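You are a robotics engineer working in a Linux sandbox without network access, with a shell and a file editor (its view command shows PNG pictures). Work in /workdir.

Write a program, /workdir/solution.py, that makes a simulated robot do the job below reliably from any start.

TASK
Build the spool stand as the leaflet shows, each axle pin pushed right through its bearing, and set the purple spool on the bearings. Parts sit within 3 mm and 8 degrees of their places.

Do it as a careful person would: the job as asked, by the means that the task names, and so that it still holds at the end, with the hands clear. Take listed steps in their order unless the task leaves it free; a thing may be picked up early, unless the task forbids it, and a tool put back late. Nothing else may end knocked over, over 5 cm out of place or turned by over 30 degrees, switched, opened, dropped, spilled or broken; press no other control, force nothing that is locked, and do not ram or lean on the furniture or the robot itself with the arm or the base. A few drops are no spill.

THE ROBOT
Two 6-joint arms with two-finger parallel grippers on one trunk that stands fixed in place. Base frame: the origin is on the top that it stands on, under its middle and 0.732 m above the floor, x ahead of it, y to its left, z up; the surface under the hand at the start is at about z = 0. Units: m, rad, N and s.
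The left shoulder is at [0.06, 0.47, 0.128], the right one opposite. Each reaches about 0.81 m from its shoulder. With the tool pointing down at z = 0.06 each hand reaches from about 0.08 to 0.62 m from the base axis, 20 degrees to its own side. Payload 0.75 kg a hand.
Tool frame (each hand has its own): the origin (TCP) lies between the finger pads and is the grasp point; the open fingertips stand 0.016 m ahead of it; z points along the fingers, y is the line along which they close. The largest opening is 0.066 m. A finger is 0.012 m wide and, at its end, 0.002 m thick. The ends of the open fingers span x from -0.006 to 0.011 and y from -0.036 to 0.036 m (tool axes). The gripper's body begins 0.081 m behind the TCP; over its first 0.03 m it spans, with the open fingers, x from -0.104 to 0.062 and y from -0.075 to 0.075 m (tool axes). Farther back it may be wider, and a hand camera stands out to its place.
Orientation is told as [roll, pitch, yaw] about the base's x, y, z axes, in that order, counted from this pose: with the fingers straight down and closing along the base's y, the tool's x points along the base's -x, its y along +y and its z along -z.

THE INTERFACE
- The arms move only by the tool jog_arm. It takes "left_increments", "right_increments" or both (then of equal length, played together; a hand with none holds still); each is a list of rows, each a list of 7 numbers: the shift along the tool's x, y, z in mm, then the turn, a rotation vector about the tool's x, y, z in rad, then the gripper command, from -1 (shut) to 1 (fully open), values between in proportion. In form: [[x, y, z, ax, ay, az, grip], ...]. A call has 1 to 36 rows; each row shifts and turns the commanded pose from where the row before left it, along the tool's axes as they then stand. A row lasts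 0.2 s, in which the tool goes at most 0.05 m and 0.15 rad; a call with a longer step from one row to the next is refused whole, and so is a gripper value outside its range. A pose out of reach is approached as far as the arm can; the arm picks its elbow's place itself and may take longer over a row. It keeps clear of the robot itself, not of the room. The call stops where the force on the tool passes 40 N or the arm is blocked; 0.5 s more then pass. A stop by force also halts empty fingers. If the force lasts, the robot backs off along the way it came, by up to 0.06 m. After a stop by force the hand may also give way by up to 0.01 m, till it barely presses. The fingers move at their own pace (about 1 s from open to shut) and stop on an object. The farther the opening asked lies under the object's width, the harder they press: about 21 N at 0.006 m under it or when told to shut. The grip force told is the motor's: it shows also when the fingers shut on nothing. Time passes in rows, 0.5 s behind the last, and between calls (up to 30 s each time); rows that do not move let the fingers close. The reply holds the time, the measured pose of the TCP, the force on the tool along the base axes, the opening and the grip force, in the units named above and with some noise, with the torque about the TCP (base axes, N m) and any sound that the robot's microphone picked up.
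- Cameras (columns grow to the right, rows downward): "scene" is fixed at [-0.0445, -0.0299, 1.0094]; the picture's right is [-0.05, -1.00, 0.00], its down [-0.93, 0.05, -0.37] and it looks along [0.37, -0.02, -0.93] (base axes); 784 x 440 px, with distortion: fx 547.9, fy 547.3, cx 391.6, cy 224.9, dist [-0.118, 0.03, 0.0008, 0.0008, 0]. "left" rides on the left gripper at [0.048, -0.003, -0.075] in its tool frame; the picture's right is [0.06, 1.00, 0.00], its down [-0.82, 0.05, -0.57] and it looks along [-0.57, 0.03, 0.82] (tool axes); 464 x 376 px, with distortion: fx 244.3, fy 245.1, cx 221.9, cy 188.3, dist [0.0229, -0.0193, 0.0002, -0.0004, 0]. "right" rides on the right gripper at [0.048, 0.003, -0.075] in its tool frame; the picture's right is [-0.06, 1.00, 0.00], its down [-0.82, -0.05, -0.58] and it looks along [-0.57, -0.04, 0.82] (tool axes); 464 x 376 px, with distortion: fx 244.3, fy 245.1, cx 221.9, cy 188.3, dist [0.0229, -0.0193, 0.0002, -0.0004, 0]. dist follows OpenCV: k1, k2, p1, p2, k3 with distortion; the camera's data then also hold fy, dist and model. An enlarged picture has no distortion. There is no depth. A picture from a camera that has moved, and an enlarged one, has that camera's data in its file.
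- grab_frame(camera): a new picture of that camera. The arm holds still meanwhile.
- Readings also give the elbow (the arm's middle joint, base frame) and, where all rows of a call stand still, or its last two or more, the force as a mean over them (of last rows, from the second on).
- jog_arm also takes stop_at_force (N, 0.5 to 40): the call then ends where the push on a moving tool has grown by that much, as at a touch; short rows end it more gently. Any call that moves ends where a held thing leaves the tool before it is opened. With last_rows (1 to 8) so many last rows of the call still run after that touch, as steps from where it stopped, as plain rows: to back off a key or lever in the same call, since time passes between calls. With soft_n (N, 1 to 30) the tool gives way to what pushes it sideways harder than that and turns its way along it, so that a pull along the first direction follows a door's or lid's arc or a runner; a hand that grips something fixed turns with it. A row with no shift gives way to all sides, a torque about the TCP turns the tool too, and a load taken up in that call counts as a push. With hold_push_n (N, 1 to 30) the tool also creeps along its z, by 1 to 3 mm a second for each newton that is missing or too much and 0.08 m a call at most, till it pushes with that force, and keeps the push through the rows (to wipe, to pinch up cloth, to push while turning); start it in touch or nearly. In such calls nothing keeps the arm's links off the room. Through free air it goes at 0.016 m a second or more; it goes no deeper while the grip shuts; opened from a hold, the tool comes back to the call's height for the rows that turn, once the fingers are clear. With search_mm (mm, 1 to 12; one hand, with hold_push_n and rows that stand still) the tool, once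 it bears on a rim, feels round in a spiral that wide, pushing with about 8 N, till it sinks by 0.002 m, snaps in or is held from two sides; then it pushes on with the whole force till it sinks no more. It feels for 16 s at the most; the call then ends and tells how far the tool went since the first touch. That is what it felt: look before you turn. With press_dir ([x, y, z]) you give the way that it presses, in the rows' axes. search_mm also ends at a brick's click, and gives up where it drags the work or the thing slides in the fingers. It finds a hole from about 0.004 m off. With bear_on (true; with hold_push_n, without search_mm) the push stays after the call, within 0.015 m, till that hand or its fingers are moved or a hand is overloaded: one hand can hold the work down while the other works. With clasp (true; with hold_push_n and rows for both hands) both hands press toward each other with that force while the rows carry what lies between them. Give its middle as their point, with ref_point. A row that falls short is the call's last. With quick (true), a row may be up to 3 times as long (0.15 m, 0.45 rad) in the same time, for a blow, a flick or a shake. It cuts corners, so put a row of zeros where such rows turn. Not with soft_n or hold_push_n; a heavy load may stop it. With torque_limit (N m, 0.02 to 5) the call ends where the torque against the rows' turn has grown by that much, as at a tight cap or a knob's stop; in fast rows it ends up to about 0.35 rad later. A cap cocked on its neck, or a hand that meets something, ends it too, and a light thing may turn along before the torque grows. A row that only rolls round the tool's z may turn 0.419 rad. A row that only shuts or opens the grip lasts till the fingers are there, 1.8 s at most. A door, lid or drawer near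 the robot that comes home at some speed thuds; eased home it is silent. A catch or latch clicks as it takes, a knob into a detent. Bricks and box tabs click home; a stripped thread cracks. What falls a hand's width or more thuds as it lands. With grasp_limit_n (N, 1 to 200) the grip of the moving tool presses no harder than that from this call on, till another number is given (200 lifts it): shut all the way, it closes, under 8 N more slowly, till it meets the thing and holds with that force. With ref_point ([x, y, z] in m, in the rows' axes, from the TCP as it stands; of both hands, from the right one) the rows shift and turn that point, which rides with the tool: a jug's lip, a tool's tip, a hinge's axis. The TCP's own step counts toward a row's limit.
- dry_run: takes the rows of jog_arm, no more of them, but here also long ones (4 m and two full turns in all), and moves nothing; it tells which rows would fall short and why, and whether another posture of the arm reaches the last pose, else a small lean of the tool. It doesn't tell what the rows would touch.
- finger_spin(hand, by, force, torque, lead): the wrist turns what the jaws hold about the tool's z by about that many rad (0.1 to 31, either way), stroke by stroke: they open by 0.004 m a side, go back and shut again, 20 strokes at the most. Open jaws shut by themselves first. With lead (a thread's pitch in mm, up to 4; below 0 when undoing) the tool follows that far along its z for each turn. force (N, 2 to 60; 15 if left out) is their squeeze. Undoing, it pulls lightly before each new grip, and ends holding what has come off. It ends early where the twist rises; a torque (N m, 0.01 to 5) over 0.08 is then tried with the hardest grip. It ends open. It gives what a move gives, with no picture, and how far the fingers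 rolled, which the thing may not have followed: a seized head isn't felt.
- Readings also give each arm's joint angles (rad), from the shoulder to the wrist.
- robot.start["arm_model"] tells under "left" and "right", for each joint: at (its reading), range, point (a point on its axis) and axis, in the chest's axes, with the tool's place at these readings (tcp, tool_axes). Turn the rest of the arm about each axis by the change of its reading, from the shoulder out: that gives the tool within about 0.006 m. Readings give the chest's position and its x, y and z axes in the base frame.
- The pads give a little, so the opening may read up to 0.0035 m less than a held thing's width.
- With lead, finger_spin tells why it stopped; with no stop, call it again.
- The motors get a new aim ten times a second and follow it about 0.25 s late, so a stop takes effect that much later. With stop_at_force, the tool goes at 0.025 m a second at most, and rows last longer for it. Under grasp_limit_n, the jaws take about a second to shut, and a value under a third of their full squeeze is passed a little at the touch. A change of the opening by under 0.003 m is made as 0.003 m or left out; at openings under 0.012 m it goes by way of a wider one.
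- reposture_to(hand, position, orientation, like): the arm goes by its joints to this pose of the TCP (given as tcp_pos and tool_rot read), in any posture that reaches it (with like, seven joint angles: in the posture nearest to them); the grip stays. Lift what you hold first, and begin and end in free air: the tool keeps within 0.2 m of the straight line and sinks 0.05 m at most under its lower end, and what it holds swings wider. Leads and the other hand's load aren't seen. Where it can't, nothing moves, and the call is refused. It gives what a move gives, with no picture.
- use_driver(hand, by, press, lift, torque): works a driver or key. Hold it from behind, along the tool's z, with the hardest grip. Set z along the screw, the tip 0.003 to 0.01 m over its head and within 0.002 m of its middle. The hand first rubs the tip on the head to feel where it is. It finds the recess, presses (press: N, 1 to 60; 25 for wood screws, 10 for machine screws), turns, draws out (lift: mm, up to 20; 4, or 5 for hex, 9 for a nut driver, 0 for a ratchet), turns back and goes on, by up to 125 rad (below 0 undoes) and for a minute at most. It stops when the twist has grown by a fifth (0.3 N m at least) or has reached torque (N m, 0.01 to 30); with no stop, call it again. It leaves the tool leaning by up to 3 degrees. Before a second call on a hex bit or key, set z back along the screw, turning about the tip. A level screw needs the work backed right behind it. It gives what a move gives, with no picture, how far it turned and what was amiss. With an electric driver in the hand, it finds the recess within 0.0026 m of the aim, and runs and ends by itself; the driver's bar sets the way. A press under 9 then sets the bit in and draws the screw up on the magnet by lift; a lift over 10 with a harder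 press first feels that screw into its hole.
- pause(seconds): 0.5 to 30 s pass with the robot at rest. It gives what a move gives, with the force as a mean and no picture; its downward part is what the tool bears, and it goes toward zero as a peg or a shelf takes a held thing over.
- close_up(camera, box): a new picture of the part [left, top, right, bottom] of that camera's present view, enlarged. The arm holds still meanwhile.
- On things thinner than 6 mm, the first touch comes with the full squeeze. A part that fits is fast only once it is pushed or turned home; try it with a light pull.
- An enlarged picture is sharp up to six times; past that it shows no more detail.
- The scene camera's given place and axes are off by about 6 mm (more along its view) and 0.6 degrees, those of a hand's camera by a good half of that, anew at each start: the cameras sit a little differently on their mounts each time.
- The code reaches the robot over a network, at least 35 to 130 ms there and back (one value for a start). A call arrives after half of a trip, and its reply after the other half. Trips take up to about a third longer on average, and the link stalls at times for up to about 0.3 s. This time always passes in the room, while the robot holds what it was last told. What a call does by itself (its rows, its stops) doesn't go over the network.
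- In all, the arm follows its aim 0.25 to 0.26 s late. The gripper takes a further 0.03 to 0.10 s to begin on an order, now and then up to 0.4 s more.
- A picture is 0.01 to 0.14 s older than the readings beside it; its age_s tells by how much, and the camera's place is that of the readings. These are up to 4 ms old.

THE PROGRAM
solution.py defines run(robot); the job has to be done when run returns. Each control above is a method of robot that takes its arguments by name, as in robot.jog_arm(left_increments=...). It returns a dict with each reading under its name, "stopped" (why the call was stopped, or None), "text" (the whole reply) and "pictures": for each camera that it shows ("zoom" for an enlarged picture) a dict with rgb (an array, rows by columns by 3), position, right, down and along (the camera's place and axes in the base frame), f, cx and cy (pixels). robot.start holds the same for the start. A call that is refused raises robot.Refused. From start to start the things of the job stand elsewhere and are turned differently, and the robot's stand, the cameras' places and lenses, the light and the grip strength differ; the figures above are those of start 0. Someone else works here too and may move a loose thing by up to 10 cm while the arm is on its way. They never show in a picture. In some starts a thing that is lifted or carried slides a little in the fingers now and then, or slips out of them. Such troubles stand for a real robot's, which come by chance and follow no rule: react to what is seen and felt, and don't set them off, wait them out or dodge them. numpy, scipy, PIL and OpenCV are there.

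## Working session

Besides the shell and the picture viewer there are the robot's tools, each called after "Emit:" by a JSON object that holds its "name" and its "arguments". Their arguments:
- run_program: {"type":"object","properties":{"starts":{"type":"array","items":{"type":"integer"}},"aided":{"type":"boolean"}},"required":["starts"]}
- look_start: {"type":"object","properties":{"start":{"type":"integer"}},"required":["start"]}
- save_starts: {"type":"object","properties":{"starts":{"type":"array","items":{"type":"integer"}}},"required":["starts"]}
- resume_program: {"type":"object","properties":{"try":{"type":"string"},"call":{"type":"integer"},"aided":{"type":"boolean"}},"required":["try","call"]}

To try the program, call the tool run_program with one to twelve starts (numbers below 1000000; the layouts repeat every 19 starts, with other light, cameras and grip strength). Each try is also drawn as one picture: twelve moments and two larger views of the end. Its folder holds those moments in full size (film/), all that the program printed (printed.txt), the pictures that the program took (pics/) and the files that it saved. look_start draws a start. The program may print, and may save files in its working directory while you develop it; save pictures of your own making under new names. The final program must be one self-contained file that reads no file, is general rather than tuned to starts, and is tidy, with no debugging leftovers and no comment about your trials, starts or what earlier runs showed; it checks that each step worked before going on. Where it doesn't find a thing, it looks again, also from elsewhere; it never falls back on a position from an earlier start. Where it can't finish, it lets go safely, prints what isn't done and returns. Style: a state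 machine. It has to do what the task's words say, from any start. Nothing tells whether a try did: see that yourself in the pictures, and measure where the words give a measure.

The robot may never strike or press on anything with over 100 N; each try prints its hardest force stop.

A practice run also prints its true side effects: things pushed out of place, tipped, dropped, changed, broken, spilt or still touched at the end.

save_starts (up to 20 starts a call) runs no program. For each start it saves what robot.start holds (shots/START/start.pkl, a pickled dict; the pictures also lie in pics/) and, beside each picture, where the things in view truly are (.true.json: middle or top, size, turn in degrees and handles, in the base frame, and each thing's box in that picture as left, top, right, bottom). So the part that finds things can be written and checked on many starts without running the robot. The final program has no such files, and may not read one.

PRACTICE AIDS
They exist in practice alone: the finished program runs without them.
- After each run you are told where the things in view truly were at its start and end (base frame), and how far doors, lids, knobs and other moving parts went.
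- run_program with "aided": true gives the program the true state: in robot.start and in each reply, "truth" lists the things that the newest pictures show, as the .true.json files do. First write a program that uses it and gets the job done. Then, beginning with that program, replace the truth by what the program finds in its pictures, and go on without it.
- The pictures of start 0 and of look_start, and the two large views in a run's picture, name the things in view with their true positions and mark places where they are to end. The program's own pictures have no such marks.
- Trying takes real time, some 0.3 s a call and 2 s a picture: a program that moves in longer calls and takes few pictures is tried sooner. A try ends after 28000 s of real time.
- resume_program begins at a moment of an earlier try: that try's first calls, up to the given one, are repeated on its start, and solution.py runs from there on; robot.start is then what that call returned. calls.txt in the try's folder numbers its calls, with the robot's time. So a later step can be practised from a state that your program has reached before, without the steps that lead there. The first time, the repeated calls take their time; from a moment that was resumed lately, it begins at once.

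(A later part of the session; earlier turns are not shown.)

```bash
cd /workdir; cat dev/src/c_arm.py dev/src/d_hand.py
```

```text
# ---------------------------------------------------------------- arms

JOINTS = [0, 1, 3, 4, 5, 6]
OPEN, UPPER_ARM, ARM_RADIUS = 66.0, 264.0, 25.0
ROW_SHIFT, ROW_TURN, STRAIGHTEST = 40.0, 0.135, 0.3
SAG_PER_TORQUE = np.array([0, -3.2, -1.5, -17.0, -8.0, 0]) * 1e-3
FRICTION = np.array([2.5, 12.0, 7.5, 3.5, 4.5, 4.0]) * 1e-3
FRICTION_PER_TORQUE = np.array([0, 1.2, 0, 0, 0, 0]) * 1e-3
LEAST_STEP = np.array([3.0, 4.0, 4.0, 3.5, 4.0, 4.0]) * 1e-3


class Trouble(Exception):
    """A step did not come off."""


class Chain:
    """The kinematics of one arm."""

    def __init__(self, start, name):
        model = start["arm_model"][name]
        chest = np.array(start["chest position"])
        self.zero = np.array(model["at"])[JOINTS]
        self.points = (np.array(model["point"])[JOINTS] + chest) * 1e3
        self.axes = unit(np.array(model["axis"])[JOINTS])
        self.limits = np.array(model["range"])[JOINTS]
        self.tool = pose_of(model["tool_axes"], (np.array(model["tcp"]) + chest) * 1e3)

    def forward(self, q):
        """The tool's pose, its Jacobian and a point on each joint's axis."""
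        pose, axes, points = np.eye(4), np.empty((6, 3)), np.empty((6, 3))
        for i in range(6):
            axes[i], points[i] = pose[:3, :3] @ self.axes[i], apply(pose, self.points[i])
            link = turn(*self.axes[i] * (q[i] - self.zero[i]))
            link[:3, 3] = self.points[i] - link[:3, :3] @ self.points[i]
            pose = pose @ link
        pose = pose @ self.tool
        return pose, np.vstack([np.cross(axes, pose[:3, 3] - points).T, axes.T]), points

    def inverse(self, target, q):
        """Joint angles near q that give the pose, or None."""
        scale = np.array([1e-3, 1e-3, 1e-3, 1, 1, 1])
        for _ in range(40):
            pose, jacobian, _ = self.forward(q)
            error, jacobian = gap(pose, target) * scale, jacobian * scale[:, None]
            if np.abs(error).max() < 1e-5:
                return q
            step = np.linalg.solve(jacobian.T @ jacobian + 1e-6 * np.eye(6), jacobian.T @ error)
            q = q + step * min(1, 0.3 / np.abs(step).max())
        return None

    def allows(self, q, margin):
        """Whether the joints keep a margin from their ends, and the elbow from being straight."""
        return q is not None and q[2] > STRAIGHTEST + margin and bool(
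            np.all(q > self.limits[:, 0] + margin) and np.all(q < self.limits[:, 1] - margin))

    def torques(self, q, load=0.0):
        """Roughly what gravity puts on each joint, in N m."""
        pose, jacobian, points = self.forward(q)
        masses = ((2, (points[1] + points[2]) / 2, 1.0), (3, (points[2] + points[3]) / 2, 0.8),
                  (6, apply(pose, [0, 0, -110]), 0.9), (6, pose[:3, 3], load))
        torques = np.zeros(6)
        for count, centre, mass in masses:
            moments = np.cross(centre - points[:count], [0, 0, -9.81e-3 * mass])
            torques[:count] += (jacobian[3:, :count].T * moments).sum(1)
        return torques


class Drive:
    """Moves one arm so that its readings come to rest where asked, in spite of sag and friction."""

    def __init__(self, robot, name):
        self.robot, self.name = robot, name
        self.chain, self.body = Chain(robot.start, name), Chain(robot.start, name)
        self.shoulder = self.chain.points[1]
        self.body.tool = self.body.tool @ FINGERTIP
        self.read(robot.start)
        self.command = self.chain.forward(self.q)[0]
        self.opening = OPEN
        self.load, self.pace = 0.0, 1.0
        self.learnt = {1: np.zeros(6), -1: np.zeros(6)}
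        self.synced, self.shunned = False, []

    def read(self, reply):
        pose = shift(*np.array(reply[self.name + "_tcp_pos"]) * 1e3)
        pose[:3, :3] = Rotation.from_euler("xyz", reply[self.name + "_tool_rot"]).as_matrix() @ DOWN[:3, :3]
        angles = np.array(reply[self.name + "_joint angles"])[JOINTS]
        exact = self.chain.inverse(pose, angles)
        self.q = angles if exact is None else exact
        self.width = reply[self.name + "_width"] * 1e3
        self.force = np.array(reply[self.name + "_wrist_force"])

    def lead(self, q, ways):
        """How far the command has to lie from q for joints that go the given ways (-1, 0 or 1)."""
        torques = self.chain.torques(q, self.load)
        middle = SAG_PER_TORQUE * torques + (self.learnt[1] + self.learnt[-1]) / 2
        half = FRICTION + FRICTION_PER_TORQUE * np.abs(torques) + (self.learnt[1] - self.learnt[-1]) / 2
        return middle + ways * half

    def rows_to(self, pose):
        twist = to_twist(inv(self.command) @ pose)
        count = int(max(norm(twist[:3]) / 48, norm(twist[3:]) / 0.147)) + 1
        start, rows = self.command, []
        for i in range(1, count + 1):
            command = start @ from_twist(twist * i / count)
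            rows.append([*map(float, to_twist(inv(self.command) @ command)), float(self.opening / OPEN * 2 - 1)])
            self.command = command
        return rows

    def play(self, rows, **manner):
        for i in range(0, len(rows), 36):
            reply = self.robot.jog_arm(**{self.name + "_increments": rows[i:i + 36]}, **manner)
            self.read(reply)
            if reply["stopped"] or "out of reach" in reply["text"]:
                self.command, self.synced = self.chain.forward(self.q)[0], False
                self.shunned += [] if "left the tool" in reply["text"] else [self.tip()]
                raise Trouble(f"the {self.name} hand stopped: {reply['stopped'] or 'out of reach'}")

    def follow(self, path, opening=None, free=True):
        """Goes through joint angles, one row each. In free air it learns from where it comes to rest."""
        self.opening = self.opening if opening is None else opening
        rows, start, last, ways = [], self.q, self.q, np.zeros(6)
        for q in path:
            moving = np.abs(q - last) > 1e-3
            ways = np.where(moving, np.sign(q - last), ways)
            last = np.where(moving, q, last)
            rows += self.rows_to(self.chain.forward(q + self.lead(q, ways))[0])
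        rows += self.rows_to(self.command) + self.rows_to(self.chain.forward(path[-1] + self.lead(path[-1], 0))[0])
        self.play(rows)
        if free and not self.synced:
            self.reposture(path[-1])
        elif free:
            error = np.clip(path[-1] - self.q, -0.012, 0.012)
            for way in (1, -1):
                self.learnt[way] += 0.3 * error * (ways == way) * (np.abs(path[-1] - start) > 0.6 * LEAST_STEP)

    def reposture(self, q):
        """Goes to joint angles by the joints, which also tells the commanded pose anew."""
        pose = self.chain.forward(q + self.lead(q, 0))[0]
        angles = Rotation.from_matrix(pose[:3, :3] @ DOWN[:3, :3].T).as_euler("xyz")
        self.read(self.robot.reposture_to(hand=self.name, position=(pose[:3, 3] / 1e3).tolist(),
                                          orientation=angles.tolist(), like=np.insert(q, 2, 0).tolist()))
        self.command, self.synced = pose, True

    def grip(self, opening):
        self.opening = opening
        self.play(self.rows_to(self.command))

    def bear_down(self, force):
        """Presses straight down on what the fingertips stand on: the command leads by as much as the joints yield."""
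        rows = []
        for load in np.linspace(self.load, -force / 9.81, 8):
            self.load = load
            rows += self.rows_to(self.chain.forward(self.q + self.lead(self.q, 0))[0])
        self.play(rows + self.rows_to(self.command) * 3)

    def tip(self, q=None):
        """Where the fingertips truly are, as far as that is known."""
        return self.body.forward(self.q if q is None else q)[0]

    def elbow(self, q):
        """The corner of the upper arm that stands out behind the elbow."""
        return apply(shift(*self.shoulder) @ turn(z=q[0] * self.chain.axes[0, 2]) @ turn(y=q[1]), [0, 0, UPPER_ARM])

    def solve(self, target, margin):
        """Joint angles that put the fingertips at a pose, or None."""
        x, y, _ = target[:3, 3] - self.shoulder
        q = np.array([np.arctan2(y, x) * self.chain.axes[0, 2], 0.3, 1.3, 0, 1.5, 0])
        pose, jacobian, _ = self.body.forward(q)
        q[5] = heading(inv(pose) @ target) * (jacobian[3:, 5] @ pose[:3, 2])
        q = self.body.inverse(target, q)
        return wrap(q) if q is not None and self.chain.allows(wrap(q), margin) else None

    def line(self, q, target, step=ROW_SHIFT):
        """Joint angles that take the fingertips from those of q straight to a pose, or None."""
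        start, path, margin = self.tip(q), [], min(0, q[2] - STRAIGHTEST - 0.05)
        way = gap(start, target)
        count = int(max(norm(way[:3]) / step, norm(way[3:]) / ROW_TURN) / self.pace) + 1
        for part in np.arange(1, count + 1) / count:
            pose = turn(*way[3:] * part) @ start
            pose[:3, 3] = start[:3, 3] + way[:3] * part
            q = self.body.inverse(pose, q)
            if not self.chain.allows(q, margin):
                return None
            path.append(q)
        return path

    def swing(self, q, target):
        """Joint angles that go evenly from q to others."""
        poses = [self.tip(between) for between in np.linspace(q, target, 9)]
        steps = np.array([gap(a, b) for a, b in zip(poses, poses[1:])])
        rows = 8 * max(norm(steps[:, :3], axis=1).max() / ROW_SHIFT, norm(steps[:, 3:], axis=1).max() / ROW_TURN)
        return list(np.linspace(q, target, int(rows / self.pace) + 2))

    def go(self, target, step=ROW_SHIFT, opening=None, free=True):
        path = self.line(self.q, target, step)
        if path is None:
            raise Trouble(f"the {self.name} hand cannot reach {target[:3, 3].round()}")
        self.follow(path, opening, free)

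    def settle(self, target, slack, point=(0, 0, 0), axes=np.eye(3), tries=6):
        """Nudges till a point that rides with the fingertips is within slack of its place, along the given axes."""
        for _ in range(tries + 1):
            tip = self.tip()
            lever = np.cross(np.eye(3), tip[:3, :3] @ np.array(point, float)).T
            weights = np.block([[axes.T, axes.T @ lever], [np.zeros((3, 3)), np.eye(3)]])
            weights /= np.r_[slack, [rad(1.5)] * 3][:, None]
            error = weights @ gap(tip, target)
            if np.abs(error).max() < 1 or _ == tries or not self.nudge(error, weights):
                return np.abs(error).max() < 1.5

    def nudge(self, error, weights):
        """One small step against a weighted error, by those joints alone that can make it in spite of stiction."""
        jacobian = weights @ self.body.forward(self.q)[1]
        best = (error @ error, None)
        for chosen in itertools.product((False, True), repeat=6):
            chosen, step = np.array(chosen), np.zeros(6)
            if not chosen.any():
                continue
            step[chosen] = np.linalg.lstsq(jacobian[:, chosen], error, rcond=None)[0]
            step[chosen] = np.sign(step[chosen]) * np.maximum(np.abs(step), LEAST_STEP)[chosen]
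            cost = ((error - jacobian @ step) ** 2).sum() + ((jacobian * 0.4 * LEAST_STEP * chosen) ** 2).sum()
            if cost < best[0]:
                best = (cost, step)
        if best[1] is not None:
            self.follow([self.q + best[1]])
        return best[1] is not None



# ---------------------------------------------------------------- hands and their cameras

OFFSET_SIGMAS = np.array([0.03, 0.01, 0.01, 0.06, 0.025, 0.04])


class Hand(Drive):
    """An arm with its camera. It learns how far its joints are from their readings by looking at the stand."""

    def __init__(self, robot, name):
        super().__init__(robot, name)
        self.side = np.sign(self.shoulder[1])
        self.camera = Camera(robot, name)
        self.mount = inv(self.chain.forward(self.q)[0]) @ self.camera.first.pose
        self.tip_in_camera = inv(self.mount) @ FINGERTIP
        self.thing, self.held = None, None
        self.state, self.covariance = np.zeros(9), np.zeros((9, 9))

    def forget_offsets(self):
        self.state[:6], self.body.zero = 0, self.chain.zero
        self.covariance = np.diag(np.r_[OFFSET_SIGMAS, 0, 0, 0] ** 2)

    def expect_stand(self, pose, distance, angle):
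        """Takes the stand to be at a pose, give or take that much."""
        self.state[6:] = pose[0, 3], pose[1, 3], heading(pose)
        self.covariance[6:], self.covariance[:, 6:] = 0, 0
        self.covariance[6:, 6:] = np.diag(np.square([distance, distance, angle]))

    @property
    def stand(self):
        x, y, angle = self.state[6:]
        return shift(x, y, BOARD_Z) @ turn(z=angle)

    def learn(self, look, fit):
        """One Kalman step on the joints' offsets and the stand's place, from a fit of the stand."""
        def seen(state):
            self.state, self.body.zero = state, self.chain.zero - state[:6]
            look.camera = self.tip(look.q) @ inv(self.tip_in_camera)
            return to_twist(inv(fit.pose) @ inv(look.camera) @ self.stand)

        prior = state = self.state
        lever = np.eye(6)
        lever[:3, 3:] = np.cross(np.eye(3), -apply(inv(fit.pose), self.tip_in_camera[:3, 3])).T
        noise = fit.covariance + lever @ np.diag(np.square([0.7] * 3 + [rad(0.3)] * 3)) @ lever.T
        for _ in range(2):
            miss = seen(state)
            jacobian = np.transpose([(seen(state + step) - miss) / 1e-4 for step in np.eye(9) * 1e-4])
            gain = self.covariance @ jacobian.T @ inv(jacobian @ self.covariance @ jacobian.T + noise)
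            state = prior - gain @ (miss + jacobian @ (prior - state))
        seen(state)
        self.covariance = (np.eye(9) - gain @ jacobian) @ self.covariance
        fit.place = look.camera @ fit.pose

    def agree(self, state, covariance):
        """One Kalman step towards the stand's place as the other hand has it; this is what tells the first joint's offset."""
        noise = covariance[6:, 6:] + np.diag(np.square([1.5, 1.5, rad(0.6)]))
        gain = self.covariance[:, 6:] @ inv(self.covariance[6:, 6:] + noise)
        self.state = self.state + gain @ (state[6:] - self.state[6:])
        self.covariance = self.covariance - gain @ self.covariance[6:]
        self.body.zero = self.chain.zero - self.state[:6]

    def look(self):
        view = self.camera.picture()
        q = self.chain.inverse(view.pose @ inv(self.mount), self.q)
        self.q = self.q if q is None else q
        look = Look(view, self.tip() @ inv(self.tip_in_camera),
                    [apply(self.tip_in_camera, solid) for solid in hand_solids(self.width)])
        look.q = self.q
        return look

    def enlarge(self, look, shape, place, margin):
        """Adds to a look an enlarged picture of a thing."""
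        look.views.append(self.camera.enlarged(np.vstack(shape.placed(inv(look.camera) @ place)), margin))

    def find_fingers(self, views):
        """Measures where the fingertips are in the camera's frame; their true outline has the most light round it."""
        shape, expected, sigmas = fingers(self.width), inv(self.mount) @ FINGERTIP, [6, 6, 6, 0.01, 0.01, 0.01]

        def merit(fit):
            points, normals, _ = shape.outline(views[0], fit.pose)
            pixels = views[0].project(apply(fit.pose, points))
            return fit.support - np.mean([view.across(view.colour("dark"), pixels, normals, 6)[:, 8:] for view in views])

        starts = [shift(*unit(expected[:3, 3]) * farther) @ expected for farther in range(-15, 16, 5)]
        fits = [track([view], shape, slide(view, shape, start, 12), sigmas, [5, 4, 3, 2.1, 1, 1], expected=expected)
                for view in views for start in starts]
        fit = max((fit for fit in fits if fit.support > 0.7), key=merit, default=None)
        if fit:
            self.tip_in_camera = track(views, shape, fit.pose, sigmas, [1, 1], expected=expected).pose
        return fit is not None

    def take(self, thing, held):
        """Notes what the fingers hold, and its pose in their frame."""
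        self.thing, self.held = thing, held
        self.load, self.pace = (0.3, 0.5) if thing and thing.shape is SPOOL else (0.0, 1.0)

    def load_solids(self):
        return self.thing.shape.placed(self.tip() @ self.held) if self.thing else []
```

```bash
cd /workdir; sed -n 1,430p dev/src/f_job.py
```

```text
# ---------------------------------------------------------------- ways to look at things and to hold them

PIN_GRIPS = [shift(0, y, z) @ posture(-90, lean) for lean, y, z in ((20, -9.5, -3), (0, -9.5, -3), (-15, -11, -1.5))]
PIN_START = SHAFT_LENGTH + 3
PIN_TRIES = ((0, 0), (0, 1.2), (0, -1.2), (-1, 0), (1, 0))
BEARING_TRIES = (0, 0, 0.9, -0.9, 0)
PIN_HOVER = shift(0, -PIN_START - 9, 2)
LEANS = (0, -10, 10, -20, 20, -30, 30, -40, 40)
STAND_REACHES = [10, 7, 5, 3, 3, 2, 1.2, 1.0]
SPOOL_REACHES = [8, 5, 3, 2.5, 2, 1.5, 1, 1]
LOWEST_WAY = 55
PERCHES = (0, 8, 20)
EASES = (1, 0.6, 0.3, 0.01)
SPOOL_SLACK = (4, 3.8, 3.3)


def sights(point, facings, leans, distances, ahead=0):
    """Fingertip poses from which the hand's camera sees a point that lies so far along the fingers and so far ahead."""
    return [shift(*point) @ posture(facing, lean) @ shift(ahead, 0, -distance)
            for distance in distances for lean in leans for facing in facings]


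def close_sights(thing, aside=0):
    """Poses for a close look at a thing; with aside, from that many degrees farther round it and from farther off."""
    facing, leans, distance, ahead = {PIN: (-90, (20, 0, -20), 30, 0), BEARING: (90, (-10, 0, -25), 32, 20),
                                      SPOOL: (0, (20, 0, -20, -35), 100, 10)}[thing.shape]
    if thing.upended:
        leans = (0, 10, -20)
    facing += np.degrees(heading(thing.place)) + aside
    return [pose for sides in ((0, 180), (45, 225, 135, 315), (90, 270)) for pose in
            sights(thing.at, np.add(facing, sides), leans, np.add(distance + 30 * bool(aside), (0, 40)), ahead)]


def grips(thing):
    """Fingertip poses to take a thing by, the best first. What is upended is taken aslant, so that it can be turned over."""
    place = thing.place
    if thing.shape is PIN and thing.upended:
        poses = [place @ turn(y=rad(roll)) @ shift(0, -8, -2) @ posture(-90, -52) for roll in range(0, 360, 45)]
    elif thing.shape is PIN:
        poses = [place @ shift(0, -HEAD_LENGTH / 2, -2) @ posture(facing, lean) for lean in LEANS[:7] for facing in (-90, 90)]
    elif thing.upended:
        under = place @ turn(x=-np.copysign(np.pi / 2, place[2, 1])) @ shift(z=-1.6)
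        poses = [under @ posture(facing, lean) @ shift(x=np.clip(lean / 5, -4.5, 4.5))
                 for lean in (-48, 0, -10, 10) for facing in range(0, 360, 15)]
        poses = [pose for pose in poses if abs(pose[2, 1]) < 0.25]
    else:
        above = 38 if thing.shape is SPOOL else 3
        poses = [place @ posture(facing, lean) @ shift(z=-above) for lean in LEANS for facing in (0, 180)]
    return [pose for pose in poses if pose[2, 2] < -0.6]


def pinches(hole, gap):
    """Fingertip poses with one finger behind the head of a pin that stands out by a gap, and one behind the rail."""
    middle = hole @ shift(y=RAIL_HALF - (HEAD_LENGTH + gap) / 2)
    return [middle @ posture(facing, lean) @ shift(z=-3.2) for lean in LEANS[:7] for facing in (0, 180)]


def holds(pocket):
    """Fingertip poses, in the stand's frame, that press on the plate across from a pocket; those in line with its pin first."""
    end, side = np.sign(pocket.seat[:2, 3])
    poses = [shift(x * end, -40.5 * side, PLATE_TOP + 1.5) @ turn(x=side * rad(away), y=-end * rad(along)) @ posture(facing - side * 90)
             for x in (AXLE_X, 20, 0) for facing in (0, 30, -30, 60, -60, 90, -90) for away in (15, 25, 35) for along in (0, 15)]
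    tips = np.vstack([finger(0, way, RAIL_TOP) for way in (1, -1)])
    return [pose for pose in poses if np.abs(apply(pose, tips)[:, 1]).min() > WALL_Y + 3.5]


def settings(place, held):
    """Fingertip poses that bring a round thing to a place, however it is turned about its axis; upright hands first."""
    poses = [place @ turn(z=flip) @ turn(y=rad(angle)) @ inv(held) for angle in range(0, 360, 5) for flip in (0, np.pi)]
    return sorted((pose for pose in poses if pose[2, 2] < -0.6), key=lambda pose: pose[2, 2])


def layings(shape, held):
    """Fingertip poses that lay a pin on its side, or a bearing on its face, at the origin."""
    if shape is BEARING:
        return settings(BEARING.rests[-1], held)[::4]
    return [pose for rest in PIN.rests[:12:2] for pose in settings(rest, held)[:2]]


def over_walls(pose, width):
    """A pose in the stand's frame, raised or lowered till the fingertips are just clear of the rails."""
    lowest = apply(pose, np.vstack([finger(width, side, 1) for side in (1, -1)]))[:, 2].min()
    return shift(z=RAIL_TOP + 3.3 - lowest) @ pose


# ---------------------------------------------------------------- moving and looking

class Crew:
    """Both hands and the scene camera at work in the room, one hand at a time."""

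    def __init__(self, robot):
        self.hands = [Hand(robot, name) for name in ("left", "right")]
        self.scene, self.scene_error = Camera(robot, "scene"), np.eye(4)
        self.room = Room([hand.shoulder for hand in self.hands])
        self.margin, self.overview, self.helper = 30, None, None

    def nearest_first(self, point):
        return sorted(self.hands, key=lambda hand: norm(hand.shoulder - point))

    def other(self, hand):
        return self.hands[1 - self.hands.index(hand)]

    def ease(self, hand, pose, skip=(), width=OPEN):
        """How well a hand can take a pose: 1 with room and reach to spare, little where it was once stopped, 0 not at all."""
        points = hand_points(width)
        placed = apply(pose, points)
        room = min(self.room.clearance(placed, list(skip) + [hand.thing]), placed[points[:, 2] < -80, 2].min() - BOARD_Z)
        q = hand.solve(pose, 0.1) if room > self.margin / 4 else None
        above = None if q is None else hand.body.inverse(raised(pose, LOWEST_WAY + 12), q)
        if not hand.chain.allows(above, 0.05) or self.elbow_room(hand, [q, above]) < 20:
            return 0.0
        if any(np.all(np.abs(gap(pose, other)) < [25, 25, 45, 0.15, 0.15, 0.3]) for other in hand.shunned):
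            return EASES[-1]
        return min(ramp(room / self.margin, 0.2, 1), ramp(q[2], 0.45, 0.9), ramp(q[4], 0.05, 0.4), ramp(abs(q[5]), 3.3, 2.8))

    def elbow_room(self, hand, path):
        return self.room.from_wall([hand.elbow(q) for q in path]) - ARM_RADIUS

    def pick(self, hand, poses, skip=(), width=OPEN):
        """The first pose that the hand takes with ease, else the one that it takes best; or None."""
        best, most = None, 0.0
        for pose in poses:
            ease = self.ease(hand, pose, skip, width)
            if ease == 1:
                return pose
            if ease > most:
                best, most = pose, ease
        return best

    def need(self, hand, poses, skip=(), width=OPEN):
        pose = self.pick(hand, poses, skip, width)
        if pose is None:
            raise Trouble(f"the {hand.name} hand has no room or reach for its next step")
        return pose

    def route(self, hand, q, target, width):
        """Up, across and down to a pose, as low as gives things a wide berth, if need be with some joints first; or None."""
        points = hand_points(width)
        load = np.vstack(hand.thing.shape.placed(hand.held)) if hand.thing else points

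        def clear(pose):
            own, carried = apply(pose, points), apply(pose, load)
            return (min(own[:, 2].min() - PARTS_TOP, carried[:, 2].min() - FIXTURE_TOP) > self.margin
                    and self.room.clearance(np.vstack([own, carried]), [hand.thing], berth) > least)

        tight = min(self.margin / 5, self.room.clearance(apply(raised(hand.tip(q), 320), points)) - 1)
        rooms = ((self.margin, 15), (self.margin, 0), (tight, self.margin - tight))
        for (least, berth), first in itertools.product(rooms, ([], [0], [1, 2, 3, 4, 5])):
            for height in range(LOWEST_WAY, 320, 12):
                up, over = raised(hand.tip(q), height), raised(target, height)
                if clear(up) and clear(over):
                    rise, above = hand.line(q, up), hand.solve(over, 0.03)
                    if rise is None or above is None:
                        break
                    via = np.where(np.isin(range(6), first), above, rise[-1])
                    across, down = hand.swing(rise[-1], via)[1:] + hand.swing(via, above)[1:], hand.line(above, target)
                    if (down and all(clear(hand.tip(between)) for between in across)
                            and self.elbow_room(hand, rise + across + down) > min(least, self.elbow_room(hand, [q]) - 1)):
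                        return rise + across + across[-1:] + down
        return None

    def travel(self, hand, target, opening=None):
        """Takes a hand to a pose, once the other one is out of the way or stationed to help."""
        if not self.helper:
            self.rest(self.other(hand))
        self.move(hand, target, opening)

    def move(self, hand, target, opening):
        width = max(hand.width, opening or 0)
        path = self.route(hand, hand.q, target, width)
        if path is None:
            back = self.route(hand, hand.q, self.resting_pose(hand), width)
            onward = back and self.route(hand, back[-1], target, width)
            path = onward and back + onward
        if not path:
            hand.shunned.append(target)
            raise Trouble(f"no clear way for the {hand.name} hand")
        hand.follow(path, opening)

    def station(self, hand):
        """A hand stays where it is to help, and the other one keeps clear of it."""
        self.helper, self.room.helper = hand, cKDTree(np.vstack([apply(hand.tip(), hand_points(hand.width))] + hand.load_solids()))

    @staticmethod
    def resting_pose(hand):
        return shift(*hand.shoulder) @ shift(220, 0, 110) @ DOWN

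    def rest(self, hand):
        if not hand.synced or norm(gap(hand.tip(), self.resting_pose(hand))[:3]) > 40:
            self.move(hand, self.resting_pose(hand), None if hand.thing else OPEN)

    def scene_look(self):
        return Look(self.scene.picture(), inv(self.scene_error) @ self.scene.first.pose)

    def look_from(self, hand, poses):
        """A look from the best of some poses, or None where none will do."""
        pose = self.pick(hand, poses)
        if pose is None:
            return None
        self.travel(hand, pose, OPEN)
        return hand.look()

    def overviews(self, aims):
        """Looks and their cameras: by the scene camera, then by the hands' at each of some points from two sides."""
        for hand in self.hands:
            self.rest(hand)
        yield self.scene_look(), self.scene
        for aim, facing in itertools.product(aims, (90, 0)):
            hand = self.nearest_first(aim)[0]
            facings = np.degrees(heading(self.room.board)) + hand.side * (facing + np.array([0, 180, -25, 25]))
            look = self.look_from(hand, sights(aim, facings, (-10, 5, -25), (110, 160, 210), 80))
            if look:
                yield look, hand.camera

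    def find_rack(self):
        """The middle of the long dark rack on the board, which is where the bearings are kept."""
        room, points = self.room, apply(self.room.board, grid(BOARD_X - 8, BOARD_Y - 8, 4))
        for hand in self.hands:
            self.rest(hand)
        hidden_by = [solid for thing in room.things() for solid in thing.shape.placed(thing.place)]
        return find_oblong(-self.scene_look().top_view(points, hidden_by), points, RACK_X, RACK_Y, 10)[1]

    def fit_stand(self, look, expected, hidden_by, sigmas):
        """Fits the stand where it is expected, or else wherever the picture shows it."""
        def places():
            yield expected
            for place in look.spot(STAND, self.room.level):
                yield place @ turn(z=np.pi * (np.cos(heading(place) - heading(expected)) < 0))

        for place in places():
            heads = [apply(place @ pocket.hole, HEAD) for pocket in self.room.pockets if pocket.has_pin]
            fit = look.find(STAND, place, resting(place, *sigmas), STAND_REACHES, 3 * sigmas[0], list(hidden_by) + heads)
            if fit.count > 50 and fit.support > 0.72 - 0.17 * ramp(fit.count, 80, 200):
                return fit
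        return None

    def see_stand(self, hand, look, hidden_by=()):
        """The stand's place as this hand sees it now."""
        far = max(1, norm(look.camera[:3, 3] - self.room.stand.at) / 150)
        fit = self.fit_stand(look, self.room.stand.place, hidden_by, (8, 2 * far, 0.015 * far, 0.08))
        if fit is None:
            raise Trouble("the stand is not to be seen where it was")
        hand.expect_stand(fit.place, 5, 0.05)
        hand.learn(look, fit)
        self.room.stand.place = hand.stand
        return fit.place

    def calibrate(self, hand):
        """Looks at the stand from three sides, to learn where the hand and its fingertips truly are."""
        stand, side, sightings = self.room.stand, hand.side, []
        hand.forget_offsets()
        hand.expect_stand(stand.place, 15, 0.02)
        hidden_by = SPOOL.placed(self.room.spool.place) if self.room.spool else []
        for facing, lean, distance in ((90, 22, 130), (0, 0, 90), (90, 22, 60), (40, 10, 120), (-40, 0, 150), (130, 10, 150)):
            look = self.look_from(hand, sights(stand.at, [side * facing], (lean, lean - 15, lean - 30),
                                               np.add(distance, (0, 40, 80, 120, 160)), 10))
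            fit = look and self.fit_stand(look, hand.stand, hidden_by, (12, 8, 0.06, 0.1))
            if fit:
                hand.enlarge(look, STAND, fit.place, 5)
                fit = look.find(STAND, fit.place, resting(fit.place, 8, 8, 0.05, 0.1), STAND_REACHES[4:], 0, hidden_by)
                hand.learn(look, fit)
                sightings.append((look, fit))
            if len(sightings) >= 3 and hand.find_fingers([look.view for look, _ in sightings]):
                hand.forget_offsets()
                hand.expect_stand(stand.place, 15, 0.02)
                for look, fit in sightings:
                    hand.learn(look, fit)
                return
        raise Trouble(f"the {hand.name} hand could not get its bearings from the stand")

    def find_cradle(self, hand):
        """The place between the chocks, where the spool cannot roll; None where they do not show."""
        room, points = self.room, apply(self.room.board, grid(BOARD_X - 8, BOARD_Y - 8, 2) + [0, 0, CHOCK_TOP / 2])
        self.rest(hand)
        hidden_by = STAND.placed(room.stand.place) + (hand.load_solids() or SPOOL.placed(room.spool.place))
        scene, dark = self.scene_look(), np.full(points.shape[:2], np.nan)
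        for back in (0, 80, -60):
            aim = apply(room.board, [0, hand.side * (0.7 * BOARD_Y + back), 0])
            poses = sights(aim, np.array([0, -30, 30, -90]) * hand.side, (25, 10, -5), (170, 200, 240))
            look = scene.closer(self.scene, aim, 120) if hand.thing else self.look_from(hand, poses)
            if look:
                newer = darkness(look.top_view(points, hidden_by))
                dark = np.where(np.isnan(newer), dark, newer)
                score, point = find_chocks(dark, points)
                if score > 0.3:
                    return self.spool_place(point)
        return None

    def spool_place(self, point):
        """The spool standing on a point of the board, with its axis along the board."""
        return shift(point[0], point[1], BOARD_Z + SPOOL_RADIUS) @ turn(z=heading(self.room.board))

    def free_places(self, radius):
        """Points of the board that is bare for that far round them, those that both hands reach best first."""
        points = apply(self.room.board, grid(BOARD_X, BOARD_Y, 4))
        bare = np.pad(darkness(self.overview.top_view(points))[1:-1, 1:-1] < 0.5, 1)
        wide = 4 * cv2.distanceTransform(bare.astype(np.uint8), cv2.DIST_L2, 5) > radius
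        points = [point for point in points[::5, ::5][wide[::5, ::5]] if self.room.clearance(point[None]) > radius + 10]
        return sorted(points, key=lambda point: max(norm(point - hand.shoulder) for hand in self.hands))


# ---------------------------------------------------------------- the job

class Job(Crew):
    """The state machine: each state is a method that does one step, checks it and returns the next state."""

    MOST_TROUBLES, MOST_STEPS = 20, 400

    def __init__(self, robot):
        super().__init__(robot)
        self.refusal = robot.Refused
        self.calibrated = self.spool_seated = False
        self.hand = self.thing = self.pocket = self.goal = self.wanted = self.lost = None
        self.fitter = self.pin_grip = self.hold = self.taken_at = self.spool_goal = None

    def run(self, state):
        troubles = 0
        for _ in range(self.MOST_STEPS):
            try:
                state = state()
            except (Trouble, self.refusal) as trouble:
                print(f"Trouble in {state.__name__}: {trouble}")
                state, troubles = self.recover, troubles + 1
            if state is None or troubles > self.MOST_TROUBLES:
                break
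        self.finish()

    def survey(self):
        """With both hands out of the way, finds the board, the stand and the spool."""
        room = self.room
        for hand in self.hands:
            self.rest(hand)
        look = self.scene_look()
        if room.board is None or not self.calibrated:
            score, board = find_board(look)
            if score < 0.25:
                raise Trouble("the kit board is not to be seen")
            room.board = board
        self.watch(look)
        if not room.stand:
            self.wanted = STAND
            return self.search
        return self.choose if self.calibrated else self.get_bearings

    def watch(self, look):
        """Notes the stand and the spool where a look shows them, unless that is about where they are known or were seen before."""
        room = self.room
        for shape, known in ((STAND, room.stand), (SPOOL, room.spool)):
            for place in look.spot(shape, room.level, 0.75 if known else 0.45)[:1]:
                seen = Thing(shape, levelled(look.find(shape, place, resting(place, 10, 1, 0.01, 0.2), [10, 7, 5, 4, 3]).place))
                if not known:
                    setattr(room, "stand" if shape is STAND else "spool", seen)
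                    continue
                if seen.strays(known.place, 25, 15) and seen.strays(known.glimpsed, 12, 8):
                    known.place = seen.place @ turn(z=np.pi * (np.cos(heading(seen.place) - heading(known.place)) < 0))
                known.glimpsed = seen.place

    def get_bearings(self):
        """Both hands learn where they are; the scene camera's error follows from that."""
        room = self.room
        for hand in self.hands[::-1]:
            self.calibrate(hand)
        for hand, belief in [(hand, (self.other(hand).state, self.other(hand).covariance)) for hand in self.hands]:
            hand.agree(*belief)
        error = shift(*room.stand.at - np.mean([hand.stand[:3, 3] for hand in self.hands], axis=0))
        error[2, 3] = 0
        self.scene_error, room.board = error @ self.scene_error, inv(error) @ room.board
        for thing in room.things():
            thing.place = inv(error) @ thing.place
        self.calibrated, self.margin = True, 10
        return self.choose

    def search(self):
        """Looks for another thing of the wanted kind: where one was lost or at the rack, then, if none is known, all over."""
        room, shape = self.room, self.wanted
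        near, self.lost, known = self.lost.at if self.lost else self.find_rack(), None, len(room.things(shape))
        points = apply(room.board, grid(BOARD_X + 100, BOARD_Y + 100, 25).reshape(-1, 3))
        points = np.array(sorted((point for point in points if room.level(point) is not None), key=lambda point: norm(point - near)))
        all_over = sorted(apply(room.board, grid(0, 280, 140)[0]), key=lambda point: norm(point - near))
        for aims, within in (([near], points[norm(points - near, axis=1) < 130]), (all_over, points)):
            for look, camera in self.overviews(aims):
                close = within if camera is self.scene else within[norm(within - look.camera[:3, 3], axis=1) < 400]
                for part in itertools.chain([look], look.tiles(camera, close) if shape in (PIN, BEARING) else ()):
                    if shape in (STAND, SPOOL):
                        self.watch(part)
                    else:
                        for place in part.spot(shape, room.level, 0.4, PERCHES[:1] if camera is self.scene else PERCHES):
                            room.note(shape, place)
                    if len(room.things(shape)) > known:
                        return self.choose if self.calibrated else self.get_bearings
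            if known:
                return self.choose
        room.mistaken = []
        for pocket in room.pockets:
            pocket.doubtful = shape is BEARING and not pocket.has_bearing
        raise Trouble("a part is nowhere to be seen")

    def spool_in_the_way(self):
        room, points = self.room, hand_points(46)
        if room.cradle is not None and not room.spool.strays(room.cradle, 30, 20):
            return False
        pockets = [pocket for pocket in room.pockets if not pocket.pin_home]
        poses = [room.stand.place @ pocket.hole @ shift(z=up) @ DOWN for pocket in pockets for up in (3, 30)]
        return (any(room.spool.distance(apply(pose, points)) < 15 for pose in poses)
                or any(not self.fitting(pocket) and self.fitting(pocket, room.spool) for pocket in pockets))

    def choose(self):
        """Decides what comes next in the leaflet's order."""
        room = self.room
        if self.spool_seated:
            return None
        self.pocket = next((pocket for pocket in room.pockets if pocket.doubtful), None)
        if self.pocket:
            return self.check_bearing
        self.overview = self.scene_look()
        self.watch(self.overview)
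        if self.lost:
            self.wanted = self.lost.shape
            return self.search
        empty = [pocket for pocket in room.pockets if not pocket.has_bearing]
        unpinned = [pocket for pocket in room.pockets if not pocket.pin_home]
        if not room.spool or not unpinned:
            self.wanted, self.goal = SPOOL, self.watch_stand
        elif self.spool_in_the_way():
            self.wanted, self.goal = SPOOL, self.park_spool
            if room.cradle is None:
                room.cradle = self.find_cradle(self.nearest_first(room.spool.at)[0])
        elif empty:
```

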